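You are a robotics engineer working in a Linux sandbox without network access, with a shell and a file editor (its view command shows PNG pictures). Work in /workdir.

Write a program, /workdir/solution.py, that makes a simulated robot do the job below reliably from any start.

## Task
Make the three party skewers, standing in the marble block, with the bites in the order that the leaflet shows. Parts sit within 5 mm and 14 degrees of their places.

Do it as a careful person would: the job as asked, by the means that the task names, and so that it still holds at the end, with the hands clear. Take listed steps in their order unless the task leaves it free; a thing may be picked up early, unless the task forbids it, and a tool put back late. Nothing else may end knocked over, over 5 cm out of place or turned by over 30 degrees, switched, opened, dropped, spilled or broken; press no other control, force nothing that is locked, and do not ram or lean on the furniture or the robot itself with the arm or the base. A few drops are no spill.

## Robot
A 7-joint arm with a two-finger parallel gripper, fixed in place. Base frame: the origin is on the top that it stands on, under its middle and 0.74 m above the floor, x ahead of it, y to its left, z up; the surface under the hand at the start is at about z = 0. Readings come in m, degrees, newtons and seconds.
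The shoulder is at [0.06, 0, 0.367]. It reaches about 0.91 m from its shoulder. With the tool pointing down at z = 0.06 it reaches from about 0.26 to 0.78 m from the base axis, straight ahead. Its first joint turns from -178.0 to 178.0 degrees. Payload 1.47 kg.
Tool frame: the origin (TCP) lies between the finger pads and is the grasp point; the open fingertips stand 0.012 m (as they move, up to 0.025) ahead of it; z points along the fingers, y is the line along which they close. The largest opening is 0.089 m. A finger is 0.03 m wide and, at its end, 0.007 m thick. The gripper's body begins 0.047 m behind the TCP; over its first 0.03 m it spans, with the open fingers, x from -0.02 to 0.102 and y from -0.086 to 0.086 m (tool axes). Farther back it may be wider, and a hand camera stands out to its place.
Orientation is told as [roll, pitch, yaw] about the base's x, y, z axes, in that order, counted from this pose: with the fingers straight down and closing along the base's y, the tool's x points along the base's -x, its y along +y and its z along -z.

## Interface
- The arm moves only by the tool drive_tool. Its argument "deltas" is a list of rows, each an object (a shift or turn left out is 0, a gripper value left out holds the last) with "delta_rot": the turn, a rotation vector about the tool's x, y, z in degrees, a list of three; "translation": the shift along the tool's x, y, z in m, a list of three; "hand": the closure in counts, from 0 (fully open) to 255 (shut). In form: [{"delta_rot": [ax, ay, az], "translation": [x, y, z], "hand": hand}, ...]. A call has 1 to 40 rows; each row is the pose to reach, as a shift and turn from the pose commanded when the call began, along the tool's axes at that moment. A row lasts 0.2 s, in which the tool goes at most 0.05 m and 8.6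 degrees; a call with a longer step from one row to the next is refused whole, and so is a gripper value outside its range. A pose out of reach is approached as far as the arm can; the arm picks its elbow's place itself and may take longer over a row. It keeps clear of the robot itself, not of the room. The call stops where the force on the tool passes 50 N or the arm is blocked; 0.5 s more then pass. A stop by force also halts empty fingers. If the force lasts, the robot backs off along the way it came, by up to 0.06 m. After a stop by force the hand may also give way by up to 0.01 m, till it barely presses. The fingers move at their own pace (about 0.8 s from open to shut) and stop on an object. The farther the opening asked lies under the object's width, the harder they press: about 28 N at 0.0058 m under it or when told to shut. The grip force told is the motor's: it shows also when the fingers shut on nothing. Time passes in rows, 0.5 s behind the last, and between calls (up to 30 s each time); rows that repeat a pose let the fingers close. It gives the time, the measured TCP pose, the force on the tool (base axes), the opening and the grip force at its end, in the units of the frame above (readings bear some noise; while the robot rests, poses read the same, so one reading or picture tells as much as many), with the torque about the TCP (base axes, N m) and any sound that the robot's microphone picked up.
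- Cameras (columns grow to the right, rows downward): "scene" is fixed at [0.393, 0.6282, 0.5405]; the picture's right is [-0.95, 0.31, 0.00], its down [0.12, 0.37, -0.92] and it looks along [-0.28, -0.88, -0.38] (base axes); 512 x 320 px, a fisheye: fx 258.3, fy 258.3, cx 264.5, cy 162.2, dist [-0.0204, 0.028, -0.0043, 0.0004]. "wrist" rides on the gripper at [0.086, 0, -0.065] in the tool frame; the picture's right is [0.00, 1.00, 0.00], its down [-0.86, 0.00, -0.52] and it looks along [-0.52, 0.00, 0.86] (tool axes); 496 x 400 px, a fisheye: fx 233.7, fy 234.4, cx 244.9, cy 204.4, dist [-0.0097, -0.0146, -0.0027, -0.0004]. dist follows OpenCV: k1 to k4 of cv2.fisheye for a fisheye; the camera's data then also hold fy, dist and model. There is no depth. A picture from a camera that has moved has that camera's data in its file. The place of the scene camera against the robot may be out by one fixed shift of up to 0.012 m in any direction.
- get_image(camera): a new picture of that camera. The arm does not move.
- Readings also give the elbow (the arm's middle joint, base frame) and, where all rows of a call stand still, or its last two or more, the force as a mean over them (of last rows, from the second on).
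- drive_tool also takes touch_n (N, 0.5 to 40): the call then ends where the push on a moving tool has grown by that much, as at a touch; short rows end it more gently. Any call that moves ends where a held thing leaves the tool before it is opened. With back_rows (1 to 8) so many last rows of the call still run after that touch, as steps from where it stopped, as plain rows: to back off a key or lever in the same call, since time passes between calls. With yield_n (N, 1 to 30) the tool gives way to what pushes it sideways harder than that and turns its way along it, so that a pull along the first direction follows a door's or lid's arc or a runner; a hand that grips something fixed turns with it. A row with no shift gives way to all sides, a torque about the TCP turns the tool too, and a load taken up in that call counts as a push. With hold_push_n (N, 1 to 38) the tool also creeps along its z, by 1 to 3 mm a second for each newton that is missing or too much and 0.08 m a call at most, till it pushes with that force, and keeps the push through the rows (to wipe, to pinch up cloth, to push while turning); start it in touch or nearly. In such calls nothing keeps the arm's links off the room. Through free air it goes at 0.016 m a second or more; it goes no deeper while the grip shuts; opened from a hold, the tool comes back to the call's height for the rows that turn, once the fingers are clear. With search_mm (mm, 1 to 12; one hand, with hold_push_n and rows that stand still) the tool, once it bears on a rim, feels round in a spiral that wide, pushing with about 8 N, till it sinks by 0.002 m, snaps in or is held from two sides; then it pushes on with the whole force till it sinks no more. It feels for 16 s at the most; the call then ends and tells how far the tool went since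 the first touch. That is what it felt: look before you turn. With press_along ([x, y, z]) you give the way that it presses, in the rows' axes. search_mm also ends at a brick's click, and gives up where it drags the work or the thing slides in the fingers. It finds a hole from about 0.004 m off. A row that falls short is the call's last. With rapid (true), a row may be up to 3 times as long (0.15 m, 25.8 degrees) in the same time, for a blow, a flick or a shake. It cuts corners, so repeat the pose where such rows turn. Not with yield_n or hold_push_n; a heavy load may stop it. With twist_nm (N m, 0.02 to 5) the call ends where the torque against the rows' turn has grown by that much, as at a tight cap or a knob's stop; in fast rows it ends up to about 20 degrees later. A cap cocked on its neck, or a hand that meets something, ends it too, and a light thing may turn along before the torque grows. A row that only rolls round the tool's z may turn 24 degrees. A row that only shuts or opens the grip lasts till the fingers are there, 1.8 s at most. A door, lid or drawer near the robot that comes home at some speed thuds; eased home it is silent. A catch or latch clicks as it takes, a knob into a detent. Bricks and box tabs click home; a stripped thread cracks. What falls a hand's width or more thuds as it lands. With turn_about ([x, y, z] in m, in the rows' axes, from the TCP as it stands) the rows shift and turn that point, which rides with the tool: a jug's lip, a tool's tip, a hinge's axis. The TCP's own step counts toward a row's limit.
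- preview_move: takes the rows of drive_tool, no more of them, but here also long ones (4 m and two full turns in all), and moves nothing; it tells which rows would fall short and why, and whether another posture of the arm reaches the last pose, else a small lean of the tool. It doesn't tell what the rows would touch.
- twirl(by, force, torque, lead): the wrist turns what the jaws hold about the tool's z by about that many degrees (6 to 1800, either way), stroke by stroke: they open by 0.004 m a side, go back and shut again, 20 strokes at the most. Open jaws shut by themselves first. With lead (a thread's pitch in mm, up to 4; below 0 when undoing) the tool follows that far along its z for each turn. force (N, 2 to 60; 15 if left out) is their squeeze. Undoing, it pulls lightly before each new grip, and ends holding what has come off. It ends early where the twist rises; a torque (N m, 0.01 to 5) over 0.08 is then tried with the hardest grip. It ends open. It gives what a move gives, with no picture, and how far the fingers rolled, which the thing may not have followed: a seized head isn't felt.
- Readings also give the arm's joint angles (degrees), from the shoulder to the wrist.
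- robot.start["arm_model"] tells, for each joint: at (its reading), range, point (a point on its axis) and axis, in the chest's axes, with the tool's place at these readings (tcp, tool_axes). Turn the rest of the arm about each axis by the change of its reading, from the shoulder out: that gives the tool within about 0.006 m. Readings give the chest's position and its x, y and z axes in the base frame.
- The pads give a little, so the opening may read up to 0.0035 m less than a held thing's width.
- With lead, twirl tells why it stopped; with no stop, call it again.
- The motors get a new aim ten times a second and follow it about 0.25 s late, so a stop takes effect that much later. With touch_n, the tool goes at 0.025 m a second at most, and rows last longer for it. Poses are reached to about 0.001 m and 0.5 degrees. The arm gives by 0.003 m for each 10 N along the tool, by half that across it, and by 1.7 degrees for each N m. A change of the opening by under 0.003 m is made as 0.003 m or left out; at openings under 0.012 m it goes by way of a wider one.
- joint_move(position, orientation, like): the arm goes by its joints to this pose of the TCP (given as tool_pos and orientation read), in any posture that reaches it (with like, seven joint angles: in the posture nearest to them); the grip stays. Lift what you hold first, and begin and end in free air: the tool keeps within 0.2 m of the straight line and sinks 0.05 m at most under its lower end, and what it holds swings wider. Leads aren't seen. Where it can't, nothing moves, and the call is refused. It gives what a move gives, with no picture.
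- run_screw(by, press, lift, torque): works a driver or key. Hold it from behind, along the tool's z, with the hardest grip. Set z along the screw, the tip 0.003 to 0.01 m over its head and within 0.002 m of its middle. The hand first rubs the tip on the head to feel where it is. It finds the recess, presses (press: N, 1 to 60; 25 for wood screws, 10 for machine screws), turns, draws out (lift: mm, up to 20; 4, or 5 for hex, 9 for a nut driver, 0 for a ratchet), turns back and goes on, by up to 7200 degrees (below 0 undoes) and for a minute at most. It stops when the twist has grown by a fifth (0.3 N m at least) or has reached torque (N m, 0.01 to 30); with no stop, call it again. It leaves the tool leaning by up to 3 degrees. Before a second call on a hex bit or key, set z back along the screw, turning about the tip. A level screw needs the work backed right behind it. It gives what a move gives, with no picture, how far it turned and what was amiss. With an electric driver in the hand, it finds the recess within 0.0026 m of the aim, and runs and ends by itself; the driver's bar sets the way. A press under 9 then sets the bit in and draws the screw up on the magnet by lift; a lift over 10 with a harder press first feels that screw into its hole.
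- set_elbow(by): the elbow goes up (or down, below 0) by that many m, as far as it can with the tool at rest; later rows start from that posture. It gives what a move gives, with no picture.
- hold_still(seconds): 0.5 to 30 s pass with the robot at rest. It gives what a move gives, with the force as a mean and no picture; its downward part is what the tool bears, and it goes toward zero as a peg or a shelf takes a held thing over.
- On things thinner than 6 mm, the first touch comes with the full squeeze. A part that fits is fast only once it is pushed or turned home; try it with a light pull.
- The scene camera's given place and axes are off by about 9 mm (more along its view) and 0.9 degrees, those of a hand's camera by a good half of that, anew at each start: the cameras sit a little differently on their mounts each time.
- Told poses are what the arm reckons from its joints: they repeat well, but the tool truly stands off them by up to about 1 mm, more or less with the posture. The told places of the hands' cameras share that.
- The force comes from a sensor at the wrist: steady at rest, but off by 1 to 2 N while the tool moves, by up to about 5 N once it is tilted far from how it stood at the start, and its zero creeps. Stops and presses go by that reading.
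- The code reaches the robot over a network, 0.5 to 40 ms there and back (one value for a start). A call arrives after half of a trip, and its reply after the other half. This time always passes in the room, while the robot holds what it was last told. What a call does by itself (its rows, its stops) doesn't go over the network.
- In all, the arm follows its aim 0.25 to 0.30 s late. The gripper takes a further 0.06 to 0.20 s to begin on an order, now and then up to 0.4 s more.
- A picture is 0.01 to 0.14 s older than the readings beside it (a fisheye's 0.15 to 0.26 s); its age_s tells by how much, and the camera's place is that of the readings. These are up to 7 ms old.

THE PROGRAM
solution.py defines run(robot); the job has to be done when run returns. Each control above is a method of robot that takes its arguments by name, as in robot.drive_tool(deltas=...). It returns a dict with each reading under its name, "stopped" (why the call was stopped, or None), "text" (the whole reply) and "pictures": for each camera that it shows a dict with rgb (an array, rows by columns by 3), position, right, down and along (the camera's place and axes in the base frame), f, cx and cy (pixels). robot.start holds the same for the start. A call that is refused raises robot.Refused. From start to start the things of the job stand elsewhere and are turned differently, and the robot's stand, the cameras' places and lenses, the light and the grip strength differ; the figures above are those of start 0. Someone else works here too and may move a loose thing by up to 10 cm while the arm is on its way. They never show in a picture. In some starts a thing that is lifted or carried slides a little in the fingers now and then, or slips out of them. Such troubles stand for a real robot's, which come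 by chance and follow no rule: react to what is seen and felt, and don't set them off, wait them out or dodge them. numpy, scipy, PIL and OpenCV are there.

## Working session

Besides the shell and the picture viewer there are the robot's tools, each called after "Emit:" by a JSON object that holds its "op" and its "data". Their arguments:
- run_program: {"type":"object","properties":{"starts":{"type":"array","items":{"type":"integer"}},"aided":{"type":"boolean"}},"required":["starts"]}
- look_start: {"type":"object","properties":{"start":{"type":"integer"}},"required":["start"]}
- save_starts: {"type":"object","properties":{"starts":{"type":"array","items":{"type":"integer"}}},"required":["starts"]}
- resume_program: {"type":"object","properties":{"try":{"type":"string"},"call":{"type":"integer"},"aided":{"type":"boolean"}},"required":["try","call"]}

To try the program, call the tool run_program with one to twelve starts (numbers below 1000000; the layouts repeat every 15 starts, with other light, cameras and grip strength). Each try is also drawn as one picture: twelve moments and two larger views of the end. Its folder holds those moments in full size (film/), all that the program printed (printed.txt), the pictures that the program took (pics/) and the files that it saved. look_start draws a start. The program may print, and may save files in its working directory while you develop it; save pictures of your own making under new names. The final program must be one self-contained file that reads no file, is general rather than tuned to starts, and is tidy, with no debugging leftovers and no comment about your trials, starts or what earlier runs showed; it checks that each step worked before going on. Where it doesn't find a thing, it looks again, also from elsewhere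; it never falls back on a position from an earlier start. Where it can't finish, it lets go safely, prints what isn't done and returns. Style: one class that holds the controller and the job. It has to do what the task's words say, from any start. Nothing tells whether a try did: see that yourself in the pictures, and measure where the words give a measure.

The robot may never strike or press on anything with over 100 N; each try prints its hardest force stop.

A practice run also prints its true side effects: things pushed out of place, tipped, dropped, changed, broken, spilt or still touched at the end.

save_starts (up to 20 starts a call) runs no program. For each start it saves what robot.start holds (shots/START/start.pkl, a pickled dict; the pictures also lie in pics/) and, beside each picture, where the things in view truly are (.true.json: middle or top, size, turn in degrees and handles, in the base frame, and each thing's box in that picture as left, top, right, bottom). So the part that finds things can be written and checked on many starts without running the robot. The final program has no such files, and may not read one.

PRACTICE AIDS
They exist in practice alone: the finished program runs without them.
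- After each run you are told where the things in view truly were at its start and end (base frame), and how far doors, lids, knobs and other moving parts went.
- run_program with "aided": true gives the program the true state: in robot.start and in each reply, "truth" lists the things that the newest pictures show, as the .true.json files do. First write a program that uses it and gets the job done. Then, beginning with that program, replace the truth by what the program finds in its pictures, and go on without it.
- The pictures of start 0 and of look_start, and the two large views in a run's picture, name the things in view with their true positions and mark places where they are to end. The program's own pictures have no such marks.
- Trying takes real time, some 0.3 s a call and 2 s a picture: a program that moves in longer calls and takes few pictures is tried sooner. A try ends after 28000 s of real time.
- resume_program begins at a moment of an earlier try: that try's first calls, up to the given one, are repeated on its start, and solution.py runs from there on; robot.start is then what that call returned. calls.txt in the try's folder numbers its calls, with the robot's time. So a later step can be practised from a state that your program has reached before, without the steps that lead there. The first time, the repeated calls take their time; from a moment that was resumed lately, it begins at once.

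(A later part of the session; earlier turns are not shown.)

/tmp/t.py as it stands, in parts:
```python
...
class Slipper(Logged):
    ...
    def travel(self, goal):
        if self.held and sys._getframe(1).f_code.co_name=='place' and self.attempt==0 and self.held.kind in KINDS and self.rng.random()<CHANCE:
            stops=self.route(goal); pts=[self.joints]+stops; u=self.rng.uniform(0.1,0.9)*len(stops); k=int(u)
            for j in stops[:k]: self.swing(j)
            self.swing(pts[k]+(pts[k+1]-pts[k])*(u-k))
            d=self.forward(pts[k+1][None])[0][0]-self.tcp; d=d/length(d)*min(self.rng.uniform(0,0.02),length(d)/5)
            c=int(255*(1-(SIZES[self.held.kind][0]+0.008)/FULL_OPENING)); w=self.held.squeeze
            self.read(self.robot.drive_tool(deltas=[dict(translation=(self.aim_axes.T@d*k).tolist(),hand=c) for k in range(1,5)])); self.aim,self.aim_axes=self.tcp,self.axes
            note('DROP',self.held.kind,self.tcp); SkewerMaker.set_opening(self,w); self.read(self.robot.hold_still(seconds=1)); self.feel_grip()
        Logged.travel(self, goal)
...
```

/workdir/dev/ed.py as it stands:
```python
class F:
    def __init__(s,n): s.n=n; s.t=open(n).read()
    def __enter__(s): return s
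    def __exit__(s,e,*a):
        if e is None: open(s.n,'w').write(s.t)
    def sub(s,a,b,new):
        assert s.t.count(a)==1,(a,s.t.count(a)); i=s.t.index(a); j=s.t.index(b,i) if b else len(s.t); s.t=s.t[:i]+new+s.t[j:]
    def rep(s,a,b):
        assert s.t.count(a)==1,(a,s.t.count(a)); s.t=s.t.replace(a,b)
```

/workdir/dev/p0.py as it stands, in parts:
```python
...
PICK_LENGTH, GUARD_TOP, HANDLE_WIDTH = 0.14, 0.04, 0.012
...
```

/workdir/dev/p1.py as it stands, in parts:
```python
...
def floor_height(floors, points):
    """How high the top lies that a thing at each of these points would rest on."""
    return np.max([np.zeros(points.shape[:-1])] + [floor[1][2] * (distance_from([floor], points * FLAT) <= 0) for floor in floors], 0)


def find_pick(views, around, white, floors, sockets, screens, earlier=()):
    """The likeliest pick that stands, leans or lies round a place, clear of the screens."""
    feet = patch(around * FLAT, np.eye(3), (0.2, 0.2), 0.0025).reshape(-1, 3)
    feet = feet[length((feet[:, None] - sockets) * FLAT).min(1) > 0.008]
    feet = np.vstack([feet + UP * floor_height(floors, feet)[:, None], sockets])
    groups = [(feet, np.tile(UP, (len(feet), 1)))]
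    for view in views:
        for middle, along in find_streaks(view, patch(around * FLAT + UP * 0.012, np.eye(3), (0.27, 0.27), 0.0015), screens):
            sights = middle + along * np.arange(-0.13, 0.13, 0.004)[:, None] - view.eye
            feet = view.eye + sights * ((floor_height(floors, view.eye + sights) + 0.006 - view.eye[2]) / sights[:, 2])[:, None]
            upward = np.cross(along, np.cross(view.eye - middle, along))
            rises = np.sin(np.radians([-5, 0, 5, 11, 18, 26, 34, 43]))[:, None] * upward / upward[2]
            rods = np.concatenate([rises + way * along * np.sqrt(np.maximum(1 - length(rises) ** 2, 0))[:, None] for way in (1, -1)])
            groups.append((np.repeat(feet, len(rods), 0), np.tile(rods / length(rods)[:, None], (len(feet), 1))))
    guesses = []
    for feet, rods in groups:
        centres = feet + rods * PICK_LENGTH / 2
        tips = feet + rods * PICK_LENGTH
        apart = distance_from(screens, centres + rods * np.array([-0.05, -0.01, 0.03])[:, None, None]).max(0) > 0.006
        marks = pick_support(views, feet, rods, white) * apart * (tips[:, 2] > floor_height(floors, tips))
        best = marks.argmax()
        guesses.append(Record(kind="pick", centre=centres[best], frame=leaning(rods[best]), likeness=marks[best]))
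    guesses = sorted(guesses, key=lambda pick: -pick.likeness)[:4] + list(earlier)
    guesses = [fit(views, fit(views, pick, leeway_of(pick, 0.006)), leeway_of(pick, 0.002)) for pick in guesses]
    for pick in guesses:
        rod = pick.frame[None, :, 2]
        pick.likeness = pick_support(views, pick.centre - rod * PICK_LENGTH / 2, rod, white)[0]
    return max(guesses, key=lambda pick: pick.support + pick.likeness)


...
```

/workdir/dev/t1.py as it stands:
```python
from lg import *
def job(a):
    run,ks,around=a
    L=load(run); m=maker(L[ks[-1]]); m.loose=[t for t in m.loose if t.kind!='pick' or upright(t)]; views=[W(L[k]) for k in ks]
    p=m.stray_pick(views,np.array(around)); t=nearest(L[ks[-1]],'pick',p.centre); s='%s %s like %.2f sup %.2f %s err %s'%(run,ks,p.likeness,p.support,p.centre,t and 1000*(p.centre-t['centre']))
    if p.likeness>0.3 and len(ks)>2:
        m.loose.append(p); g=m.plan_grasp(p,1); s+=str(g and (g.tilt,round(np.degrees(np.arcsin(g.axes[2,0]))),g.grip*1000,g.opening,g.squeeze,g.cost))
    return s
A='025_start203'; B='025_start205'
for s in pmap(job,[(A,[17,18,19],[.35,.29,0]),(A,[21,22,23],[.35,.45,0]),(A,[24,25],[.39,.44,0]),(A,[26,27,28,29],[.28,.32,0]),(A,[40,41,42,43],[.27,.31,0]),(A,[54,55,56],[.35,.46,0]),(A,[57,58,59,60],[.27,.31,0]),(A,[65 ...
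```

```bash
cd /workdir/dev; python - <<'E'
from ed import F
with F('p1.py') as f:
    f.rep("        tips = feet + rods * PICK_LENGTH\n","        guards, tips = feet + rods * GUARD_TOP, feet + rods * PICK_LENGTH\n        possible = (guards[:, 2] > floor_height(floors, guards) + 0.007) & (tips[:, 2] > floor_height(floors, tips))\n")
    f.rep("* apart * (tips[:, 2] > floor_height(floors, tips))","* apart * possible")
with F('x_slip.py') as f:
    f.rep("u=self.rng.uniform(0.1,0.9)*len(stops)","u=self.rng.uniform(0.0,0.8)*len(stops)")
E
python t1.py | sed -n 6p; cat tail_dev.py x_slip.py > /tmp/t.py; ./mk.sh /tmp/t.py
```

```text
025_start203 [54, 55, 56] like 0.39 sup 0.46 [0.27 0.31 0.01] err [0.05 1.01 0.45](46, -38, array([-17.98,   0.  ,  41.06]), np.float64(0.015016550590883837), 0.0, np.float64(25.101689189886866))
1556 /workdir/solution.py
```

Emit:
{"op": "run_program", "data": {"starts": [203,205,206,207], "aided": true}}

```text
start 203: the program ran to its end; ended at 1297 s after 762 calls; force stops 0; side effects: pick0 is still touched; picture: runs/026_start203/film.png
truly, at the start (base frame, m): marble block middle [0.286, 0.146, 0.016], turned -114.0 degrees; party pick middle [0.362, 0.495, 0.074], turned -84.0 degrees; cucumber chunk middle [0.2, 0.416, 0.012], turned -84.0 degrees; mozzarella pearl middle [0.241, -0.127, 0.015], turned -85.0 degrees; pierced tomato middle [0.247, -0.193, 0.016], turned -85.0 degrees; queen olive middle [0.235, -0.061, 0.015], turned -85.0 degrees; party pick middle [0.368, 0.435, 0.074], turned -84.0 degrees; salami chunk middle [0.207, 0.351, 0.012], turned -84.0 degrees; cheddar cube middle [0.192, 0.482, 0.014], turned -84.0 degrees; cucumber chunk middle [0.291, 0.36, 0.012], turned -84.0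 degrees; pierced tomato middle [0.325, -0.053, 0.016], turned -85.0 degrees; party pick middle [0.375, 0.376, 0.074], turned -84.0 degrees; cheddar cube middle [0.284, 0.426, 0.014], turned -84.0 degrees; salami chunk middle [0.277, 0.492, 0.012], turned -84.0 degrees; mozzarella pearl middle [0.336, -0.185, 0.015], turned -85.0 degrees; queen olive middle [0.331, -0.119, 0.015], turned -85.0 degrees
truly, at the end (base frame, m): marble block middle [0.286, 0.146, 0.016], turned -114.0 degrees; party pick middle [0.229, 0.263, 0.064], turned -43.0 degrees; cucumber chunk middle [0.2, 0.417, 0.012], turned -84.0 degrees; mozzarella pearl middle [0.241, -0.127, 0.015], turned -85.0 degrees; pierced tomato middle [0.247, -0.193, 0.016], turned -85.0 degrees; queen olive middle [0.235, -0.061, 0.015], turned -85.0 degrees; party pick middle [0.286, 0.146, 0.078], turned -36.0 degrees; salami chunk middle [0.207, 0.352, 0.012], turned -84.0 degrees; cheddar cube middle [0.192, 0.483, 0.014], turned -84.0 degrees; cucumber chunk middle [0.285, 0.361, 0.012], turned -79.0 degrees; pierced tomato middle [0.325, -0.053, 0.016], turned -85.0 degrees; party pick middle [0.314, 0.21, 0.078], turned 22.0 degrees; cheddar cube middle [0.284, 0.427, 0.014], turned -84.0 degrees; salami chunk middle [0.277, 0.492, 0.012], turned -84.0 degrees; mozzarella pearl middle [0.336, -0.185, 0.015], turned -85.0 degrees; queen olive middle [0.331, -0.119, 0.015], turned -85.0 degrees
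ABORT

start 205: the program ran to its end; ended at 1245 s after 912 calls; force stops 0; side effects: none; picture: runs/026_start205/film.png
truly, at the start (base frame, m): marble block middle [0.437, -0.067, 0.016], turned -51.0 degrees; party pick middle [0.301, 0.238, 0.074], turned -48.0 degrees; cucumber chunk middle [0.214, 0.08, 0.012], turned -48.0 degrees; mozzarella pearl middle [0.61, -0.267, 0.015], turned -46.0 degrees; pierced tomato middle [0.656, -0.315, 0.016], turned -46.0 degrees; queen olive middle [0.565, -0.219, 0.015], turned -46.0 degrees; party pick middle [0.341, 0.193, 0.074], turned -48.0 degrees; salami chunk middle [0.258, 0.031, 0.012], turned -48.0 degrees; cheddar cube middle [0.17, 0.129, 0.014], turned -48.0 degrees; cucumber chunk middle [0.322, 0.088, 0.012], turned -48.0 degrees; pierced tomato middle [0.63, -0.157, 0.016], turned -46.0 degrees; party pick middle [0.381, 0.149, 0.074], turned -48.0 degrees; cheddar cube middle [0.278, 0.137, 0.014], turned -48.0 degrees; salami chunk middle [0.234, 0.186, 0.012], turned -48.0 degrees; mozzarella pearl middle [0.721, -0.253, 0.015], turned -46.0 degrees; queen olive middle [0.675, -0.205, 0.015], turned -46.0 degrees
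truly, at the end (base frame, m): marble block middle [0.437, -0.067, 0.016], turned -51.0 degrees; cucumber chunk middle [0.436, -0.067, 0.092], turned -40.0 degrees; mozzarella pearl middle [0.392, -0.013, 0.075], turned 31.0 degrees; pierced tomato middle [0.436, -0.066, 0.112], turned -75.0 degrees; queen olive middle [0.392, -0.012, 0.12], turned -166.0 degrees; party pick middle [0.437, -0.066, 0.078], turned -106.0 degrees; salami chunk middle [0.436, -0.066, 0.056], turned 51.0 degrees; cheddar cube middle [0.436, -0.066, 0.074], turned -52.0 degrees; cucumber chunk middle [0.392, -0.012, 0.056], turned -98.0 degrees; pierced tomato middle [0.392, -0.012, 0.098], turned 152.0 degrees; party pick middle [0.393, -0.012, 0.078], turned -32.0 degrees; cheddar cube middle [0.48, -0.122, 0.058], turned -47.0 degrees; salami chunk middle [0.481, -0.121, 0.076], turned 151.0 degrees; mozzarella pearl middle [0.481, -0.121, 0.095], turned -142.0 degrees; queen olive middle [0.481, -0.122, 0.117], turned -134.0 degrees; party skewers leaflet middle [0.647, 0.139, 0.133], turned -41.0 degrees
Skewer 1: cucumber, mozzarella, tomato, olive
Skewer 2: salami, cheddar, cucumber, tomato
Skewer 3: cheddar, salami, mozzarella, olive

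start 206: the program ran to its end; ended at 1226 s after 693 calls; force stops 0; side effects: none; picture: runs/026_start206/film.png
truly, at the start (base frame, m): marble block middle [0.472, -0.086, 0.016], turned -57.0 degrees; party pick middle [0.309, 0.223, 0.074], turned -40.0 degrees; cucumber chunk middle [0.246, 0.054, 0.012], turned -40.0 degrees; mozzarella pearl middle [0.644, -0.282, 0.015], turned -45.0 degrees; pierced tomato middle [0.691, -0.329, 0.016], turned -45.0 degrees; queen olive middle [0.598, -0.235, 0.015], turned -45.0 degrees; party pick middle [0.355, 0.185, 0.074], turned -40.0 degrees; salami chunk middle [0.296, 0.012, 0.012], turned -40.0 degrees; cheddar cube middle [0.195, 0.097, 0.014], turned -40.0 degrees; cucumber chunk middle [0.351, 0.077, 0.012], turned -40.0 degrees; pierced tomato middle [0.661, -0.172, 0.016], turned -45.0 degrees; party pick middle [0.401, 0.146, 0.074], turned -40.0 degrees; cheddar cube middle [0.3, 0.119, 0.014], turned -40.0 degrees; salami chunk middle [0.25, 0.162, 0.012], turned -40.0 degrees; mozzarella pearl middle [0.754, -0.265, 0.015], turned -45.0 degrees; queen olive middle [0.708, -0.219, 0.015], turned -45.0 degrees
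truly, at the end (base frame, m): marble block middle [0.472, -0.086, 0.016], turned -57.0 degrees; party pick middle [0.309, 0.223, 0.074], turned -40.0 degrees; cucumber chunk middle [0.246, 0.054, 0.012], turned -40.0 degrees; mozzarella pearl middle [0.644, -0.282, 0.015], turned -45.0 degrees; pierced tomato middle [0.691, -0.329, 0.016], turned -45.0 degrees; queen olive middle [0.598, -0.235, 0.015], turned -45.0 degrees; party pick middle [0.433, -0.028, 0.078], turned -96.0 degrees; salami chunk middle [0.296, 0.012, 0.012], turned -40.0 degrees; cheddar cube middle [0.195, 0.096, 0.014], turned -40.0 degrees; cucumber chunk middle [0.351, 0.077, 0.012], turned -40.0 degrees; pierced tomato middle [0.661, -0.172, 0.016], turned -45.0 degrees; party pick middle [0.463, 0.212, 0.01], turned -74.0 degrees; cheddar cube middle [0.3, 0.119, 0.014], turned -40.0 degrees; salami chunk middle [0.25, 0.162, 0.012], turned -40.0 degrees; mozzarella pearl middle [0.754, -0.265, 0.015], turned -45.0 degrees; queen olive middle [0.708, -0.219, 0.015], turned -45.0 degrees
ABORT

start 207: the program ran to its end; ended at 2420 s after 1552 calls; force stops 0; side effects: none; picture: runs/026_start207/film.png
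truly, at the start (base frame, m): marble block middle [0.279, -0.334, 0.016], turned -102.0 degrees; party pick middle [0.401, -0.035, 0.074], turned -90.0 degrees; cucumber chunk middle [0.231, -0.095, 0.012], turned -90.0 degrees; mozzarella pearl middle [0.243, -0.626, 0.015], turned -85.0 degrees; pierced tomato middle [0.248, -0.691, 0.016], turned -85.0 degrees; queen olive middle [0.237, -0.56, 0.015], turned -85.0 degrees; party pick middle [0.401, -0.095, 0.074], turned -90.0 degrees; salami chunk middle [0.231, -0.161, 0.012], turned -90.0 degrees; cheddar cube middle [0.231, -0.029, 0.014], turned -90.0 degrees; cucumber chunk middle [0.316, -0.161, 0.012], turned -90.0 degrees; pierced tomato middle [0.327, -0.552, 0.016], turned -85.0 degrees; party pick middle [0.401, -0.155, 0.074], turned -90.0 degrees; cheddar cube middle [0.316, -0.095, 0.014], turned -90.0 degrees; salami chunk middle [0.316, -0.029, 0.012], turned -90.0 degrees; mozzarella pearl middle [0.338, -0.684, 0.015], turned -85.0 degrees; queen olive middle [0.332, -0.618, 0.015], turned -85.0 degrees
truly, at the end (base frame, m): marble block middle [0.279, -0.334, 0.016], turned -102.0 degrees; cucumber chunk middle [0.279, -0.333, 0.092], turned 112.0 degrees; mozzarella pearl middle [0.294, -0.265, 0.075], turned 163.0 degrees; pierced tomato middle [0.278, -0.334, 0.112], turned 174.0 degrees; salami chunk middle [0.279, -0.333, 0.056], turned -8.0 degrees; cheddar cube middle [0.279, -0.333, 0.074], turned -11.0 degrees; cucumber chunk middle [0.294, -0.265, 0.056], turned 57.0 degrees; pierced tomato middle [0.293, -0.266, 0.098], turned 86.0 degrees; salami chunk middle [0.265, -0.402, 0.076], turned -27.0 degrees; mozzarella pearl middle [0.263, -0.402, 0.095], turned -170.0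 degrees; queen olive middle [0.293, -0.265, 0.12], turned -126.0 degrees; bite tray middle [0.288, -0.622, 0.006], turned -85.0 degrees
ABORT
```

```bash
cd /workdir/dev; python rep2.py 026 | sed 's/{!! REF[^}]*}/R/g'
```

```text
== 026_start203 END 1296.7 cpu 328.023020175
 47 pick 0 DROP: <84/85 None> [91 cannot be reached] <84/85 (-114,'lean-30',([38.4,0.,9.6]),65.9)> [121 has to be taken another way] SETDOWN <85/85 (-115,'lean-30',([38.2,-0.,0.6]),33.5)> [189 has to be taken another way] SETDOWN <85/85 (65,'lean-20',([-7.3,0.,22.5]),24.6)> R 
 239 pick 1 DROP: <84/85 (74,'lean-10',([-40.3,0.,26.8]),17.5)> 
 288 pick 2 DROP: [299 is not on its seat] <85/85 (-115,'lean-30',([38.1,0.,-2.7]),33.2)> [329 has to be taken another way] SETDOWN <84/85 (-104,'lean-20',([40.7,-0.,4.7]),30.7)> [399 has to be taken another way] SETDOWN <84/85 (-114,'lean-30',([38.3,-0.,-0.3]),32.4)> [431 has to be taken another way] SETDOWN <85/85 (-115,'lean-30',([38.1,-0.,-0.1]),33.0)> [463 has to be taken another way] 
== 026_start205 END 1245.2 cpu 152.27837455
 46 pick 0 DROP: <0/1 (0,'lean0',([0.,0.,57.]),0.2)> [65 is not in the fingers] <0/0 (0,'lean0',([0.,0.,57.]),1.4)> 
 101 pick 1 the pick is not in the fingers: <0/1 (0,'lean0',([0.,0.,57.]),0.3)> 
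 154 cucumber 0 DROP: <0/0 (30,'lean30',([-7.,0.,22.5]),4.3)> 
 205 cheddar 2 DROP: 
 222 mozzarella 0 DROP: <75/103 (45,'lean-30',([7.,0.,18.4]),10.0)> 
 283 salami 2 DROP: <0/0 (38,'lean38',([-7.,0.,23.4]),7.0)> 
 320 tomato 0 DROP: [331 is not on its seat] <76/103 (-38,'lean38',([-7.,0.,18.7]),9.9)> 
 410 olive 0 DROP: [421 is not on its seat] <78/99 (67,'lean-10',([-11.,0.,23.3]),45.7)> 
 464 tomato 1 DROP: <51/131 (None,'lean50',([-7.,0.,19.]),43.8)> [490 has to be taken another way] SETDOWN <74/103 (36,'lean-38',([7.,0.,19.2]),9.7)> 
 526 olive 2 DROP: [537 is not on its seat] <82/81 (72,'lean-10',([-7.,0.,22.4]),40.1)> 
== 026_start206 END 1226.2 cpu 337.334770804
 46 pick 0 DROP: <95/97 None> [66 cannot be reached] <96/97 None> [89 cannot be reached] <0/0 (10,'lean10',([-7.3,0.,56.4]),1.7)> 
 157 pick 1 the pick cannot be reached: <96/97 None> [191 cannot be reached] <95/97 None> [234 cannot be reached] <96/97 None> [318 cannot be reached] <95/97 None> [360 cannot be reached] <97/97 None> [399 cannot be reached] 
== 026_start207 END 2420.0 cpu 490.909500467
 47 pick 0 DROP: <0/0 (0,'lean0',([0.,0.,57.]),0.1)> [79 is not in the fingers] <0/0 (0,'lean0',([0.,0.,57.]),0.8)> 
 128 pick 1 DROP: <84/85 (84,'lean0',([-8.,0.,15.8]),27.7)> 
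 177 pick 2 DROP: <84/83 (46,'lean-38',([-30.,-0.,44.4]),14.9)> R R R R [224 does not go in] SETDOWN [227 there is no free way] SETDOWN [230 there is no free way] SETDOWN <84/85 (46,'lean-38',([-30.5,-0.,48.5]),15.5)> 
 281 cucumber 0 DROP: [292 is not on its seat] <0/180 (-30,'lean-30',([7.,0.,22.5]),13.4)> 
 325 salami 1 DROP: <0/0 (-10,'lean-10',([2.4,0.,20.9]),13.4)> 
 360 cheddar 2 DROP: <90/90 (None,'lean-30',([7.,0.,18.3]),43.0)> [386 has to be taken another way] SETDOWN <90/90 (-40,'lean50',([-7.,0.,19.8]),14.6)> 
 430 mozzarella 0 DROP: <0/0 (30,'lean30',([-7.,0.,19.]),4.1)> 
 463 cheddar 1 the cheddar is not in the fingers: <0/0 (-30,'lean-30',([7.,0.,20.2]),6.5)> 
 513 tomato 0 DROP: [524 is not on its seat] <99/77 (None,'lean-20',([4.8,0.,17.3]),43.9)> [550 has to be taken another way] SETDOWN <102/77 (40,'lean-38',([7.,0.,17.8]),10.7)> 
 617 cucumber 1 DROP: <0/180 (-30,'lean-30',([7.,0.,22.5]),5.8)> 
 650 mozzarella 2 DROP: <0/180 (30,'lean30',([-7.,0.,19.]),2.9)> 
 685 olive 0 DROP: <0/0 (30,'lean30',([-7.,0.,19.6]),1.7)> 
 748 olive 2 the olive cannot be reached: [783 no olive is in sight] [814 no olive is in sight] <90/99 None> [861 cannot be reached] [890 no olive is in sight] [928 no olive is in sight] 
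```

```bash
cd /workdir/dev && ls && wc -l p0.py p1.py p2.py p3.py && cat mk.sh && cat p0.py
```

```text
a1.py
a2.py
base.py
brief.py
cal0.npy
cal1.py
cam.py
col1.py
ds.py
e1.py
e2.py
e3.py
e4.py
ed.py
kin.py
lg.py
m1.py
m2.py
mk.sh
mont.py
old
p0.py
p1.py
p2.py
p3.py
pack.py
rep.py
rep2.py
t1.py
t2.py
t3.py
t_att.py
t_bite.py
t_block.py
t_cal.py
t_chk.py
t_chk2.py
t_col.py
t_col2.py
t_det.py
t_drop0.py
t_drop1.py
t_fp.py
t_leaf0.py
t_leaf1.py
t_leaf2.py
t_map.py
t_near.py
t_near2.py
t_pg.py
t_pk.py
t_pk2.py
t_pk3.py
t_pl.py
t_plan.py
t_show.py
t_tray.py
t_x.py
tail.py
tail_dev.py
tr.py
vv.py
x_drop.py
x_slip.py
  144 p0.py
  447 p1.py
  374 p2.py
  496 p3.py
 1461 total
#!/bin/sh
cd /workdir/dev; cat p0.py > /tmp/s.py; echo >> /tmp/s.py; cat p1.py p2.py p3.py ${1:-tail.py} >> /tmp/s.py; python -m py_compile /tmp/s.py && cp /tmp/s.py /workdir/solution.py; wc -l /workdir/solution.py
from itertools import product
from types import SimpleNamespace as Record

import cv2
import numpy as np
from scipy.ndimage import map_coordinates
from scipy.optimize import least_squares
from scipy.sparse.csgraph import dijkstra
from scipy.spatial.transform import Rotation

AHEAD, LEFT, UP = np.eye(3)
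FLAT = np.array([1.0, 1.0, 0.0])
TOOL_DOWN = np.diag([-1.0, 1.0, -1.0])
FULL_OPENING = 0.0887
FINGERTIP = 0.025
FINGER_HALF_WIDTH = 0.015
PALM = -0.047
CAMERA_IN_TOOL = np.array([0.086, 0.0, -0.065])
CAMERA_SIGHT = np.array([-0.516, 0.0, 0.857])
SURVEY_HEIGHT, HIGHEST = 0.33, 0.35
ALL_SIDES = np.arange(0, 360, 30)

TRAY_HALF = np.array([0.11, 0.14, 0.0])
TRAY_FLOOR, TRAY_RIM = 0.004, 0.011
TRAY_TINT = np.array([-0.23, -0.31])
HOLDER_HALF = np.array([0.085, 0.015, 0.0])
HOLDER_TOP, HOLDER_PITCH = 0.018, 0.06
BLOCK_HALF = np.array([0.105, 0.0375, 0.016])
BLOCK_TOP, VEIN_STEP = 0.032, 0.001
HOLE_PITCH, HOLE_RADIUS, HOLE_FLOOR = 0.0702, 0.0064, 0.008
PICK_LENGTH, GUARD_TOP, HANDLE_WIDTH = 0.14, 0.04, 0.012
PICK_TIP = HOLE_FLOOR + PICK_LENGTH
SIZES = {"cheddar": (0.023, 0.020), "salami": (0.030, 0.016), "cucumber": (0.033, 0.016),
         "tomato": (0.028, 0.023), "mozzarella": (0.028, 0.022), "olive": (0.021, 0.021),
         "pick": (0.004, PICK_LENGTH)}
SQUEEZES = {"cheddar": 0.0205, "salami": 0.0267, "cucumber": 0.0292, "tomato": 0.0229, "mozzarella": 0.0227,
            "olive": 0.0169, "pick": 0.0}
ROUND = ("tomato", "mozzarella", "olive")
BORES = {"cheddar": 0.0065, "salami": 0.0075, "cucumber": 0.0075, "tomato": 0.008, "mozzarella": 0.008, "olive": 0.008}
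COLOURS = {"cheddar": (20, 1.65, 0.1), "salami": (3, 0.72, 0.15), "cucumber": (93, 1.0, 0.66),
           "tomato": (2, 1.35, 0.1), "mozzarella": (41, 0.5, 1.35), "olive": (68, 0.28, 0.15)}
CUCUMBER_RIND = (100, 0.08, 0.04)
LEAFLET_HALF = np.array([0.21, 0.15, 0.0])
LEAFLET_SLOPE = 60.5
DRAWN_SCALE, DRAWN_SLANT = 0.4, 0.1
PRINTED = {"cheddar": (0.63, 0.36, 0.18), "salami": (0.38, 0.18, 0.17), "cucumber": (0.22, 0.26, 0.18),
           "tomato": (0.6, 0.19, 0.17), "mozzarella": (0.74, 0.72, 0.67), "olive": (0.37, 0.35, 0.19)}
ORDERS = list(product(PRINTED, repeat=4))
GRASP_LEANS = (30, 0, 38, 10, 20, -10, -20, -30, -38, 50, -50, 60)
BITE_HOLDS = [Record(across=across, along=0, play=play, dip=dip, cost=cost) for across, play, dip, cost in (
    (None, 0.014, 0.02, 0), (0, 0.009, 0.02, 9), (0.007, 0.008, 0.02, 12), (-0.007, 0.008, 0.02, 12),
    (0.011, 0.006, 0.02, 20), (-0.011, 0.006, 0.02, 20), (None, 0.006, 0.009, 20), (0, 0.006, 0.003, 22))]
PICK_HOLDS = [Record(across=0, along=along, play=play, dip=dip, cost=cost) for along, play, dip, cost in (
    (0.042, 0.02, 0.02, 0), (0.008, 0.02, 0.02, 5), (0.042, 0.011, 0.02, 12), (0.025, 0.011, 0.02, 12),
    (-0.005, 0.016, 0.02, 12), (0.042, 0.011, 0.006, 18), (0.02, 0.011, 0.006, 20), (-0.054, 0.012, 0.02, 0))]
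BITE_TILTS = {-60: 14, -38: 6, -30: 4, -20: 5, -10: 7, 0: 7, 10: 6, 20: 3, 30: 0, 38: 1, 50: 5, 60: 7, 78: 12}
PICK_TILTS = {-60: 14, -35: 6, -20: 3, -10: 1.5, 0: 0, 10: 0.5, 20: 1.5, 30: 2.5, 60: 7, 90: 14}
DETOUR = 30
PROBES = [(0, 0), (1, 0), (-1, 0), (0, 1), (0, -1), (1, 1), (-1, -1), (1, -1), (-1, 1), (2, 0), (-2, 0)]
ATTEMPTS = 12


def altered(record, **changes):
    return Record(**{**vars(record), **changes})


def turn(axis, degrees):
    cross = np.cross(np.eye(3), axis)
    angle = np.radians(degrees)[..., None, None]
    return np.eye(3) + np.sin(angle) * cross + (1 - np.cos(angle)) * (cross @ cross)


def compass(heading):
    return turn(UP, heading) @ AHEAD


def heading_of(vector):
    return np.degrees(np.arctan2(vector[..., 1], vector[..., 0]))


def wrap(degrees, period=360.0):
    return (degrees + period / 2) % period - period / 2


def length(vector):
    return np.linalg.norm(vector, axis=-1)


def attitude(heading, tilt):
    """Tool axes with the camera's side facing `heading` and raised by `tilt`."""
    return turn(UP, np.add(heading, 180.0)) @ TOOL_DOWN @ turn(LEFT, tilt)


def leaning(axis):
    """The axes of a thing whose own z lies along `axis` and whose y is level."""
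    return turn(UP, heading_of(axis)) @ turn(LEFT, np.degrees(np.arccos(np.clip(axis[..., 2], -1, 1))))


def upright(thing):
    return thing.frame[2, 2] > 0.985


def seating(thing, axes):
    """By how much a thing's axis leans along the fingers' faces, and how far it is twisted out of them, in degrees."""
    axis = axes.T @ thing.frame[:, 2]
    if thing.kind != "pick" and axis[2] > 0:
        axis = -axis
    twist = np.degrees(np.arcsin(min(abs(axis[1]), 1)))
    if thing.kind == "cheddar" and upright(thing):
        twist = abs(wrap(heading_of(axes[:, 1]) - heading_of(thing.frame[:, 1]), 90))
    return round(np.degrees(np.arctan2(axis[0], -axis[2]))), twist


def box(centre, half, axes=np.eye(3)):
    return np.asarray(centre, float), np.asarray(half, float), axes


def bounds(thing):
    width, height = SIZES[thing.kind]
    return box(thing.centre, np.maximum([width / 2, width / 2, height / 2], 0.006), thing.frame)


def distance_from(boxes, points):
    """How far each point lies outside the nearest box; negative inside."""
    least = np.full(points.shape[:-1], np.inf)
    for centre, half, axes in boxes:
        beyond = np.abs((points - centre) @ axes) - half
        least = np.minimum(least, length(np.maximum(beyond, 0)) + np.minimum(beyond.max(-1), 0))
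    return least


def hand_spheres(opening):
    """Spheres (x, y, z, radius) that cover the hand and wrist, in tool axes."""
    side = [(x, opening / 2 + 0.004, z, 0.0045) for x in (-0.011, 0, 0.011) for z in (0.021, 0.011)]
    side += [(x, opening / 2 + 0.008, z, 0.008) for x in (-0.008, 0.008) for z in (-0.001, -0.015)]
    side += [(x, opening / 2 + 0.022, z, 0.011) for x in (-0.005, 0.005) for z in (-0.025, -0.04)]
    side += [(x, y, -0.06, 0.013) for x in (-0.01, 0.01) for y in (0.008, 0.024, 0.04)]
    side += [(0, opening / 2 + 0.033, -0.06, 0.01), (0, 0.027, -0.085, 0.029), (0, 0.018, -0.115, 0.035),
             (-0.046, 0.012, -0.092, 0.017), (-0.046, 0.012, -0.114, 0.017)]
    middle = [(0, 0, -0.085, 0.029), (0.05, 0, -0.118, 0.009), (0.067, 0, -0.104, 0.009), (0.089, 0, -0.081, 0.023)]
    middle += [(0, 0, z, 0.044) for z in (-0.15, -0.19, -0.23, -0.255)]
    return np.array(side + [(x, -y, z, r) for x, y, z, r in side] + middle)
```

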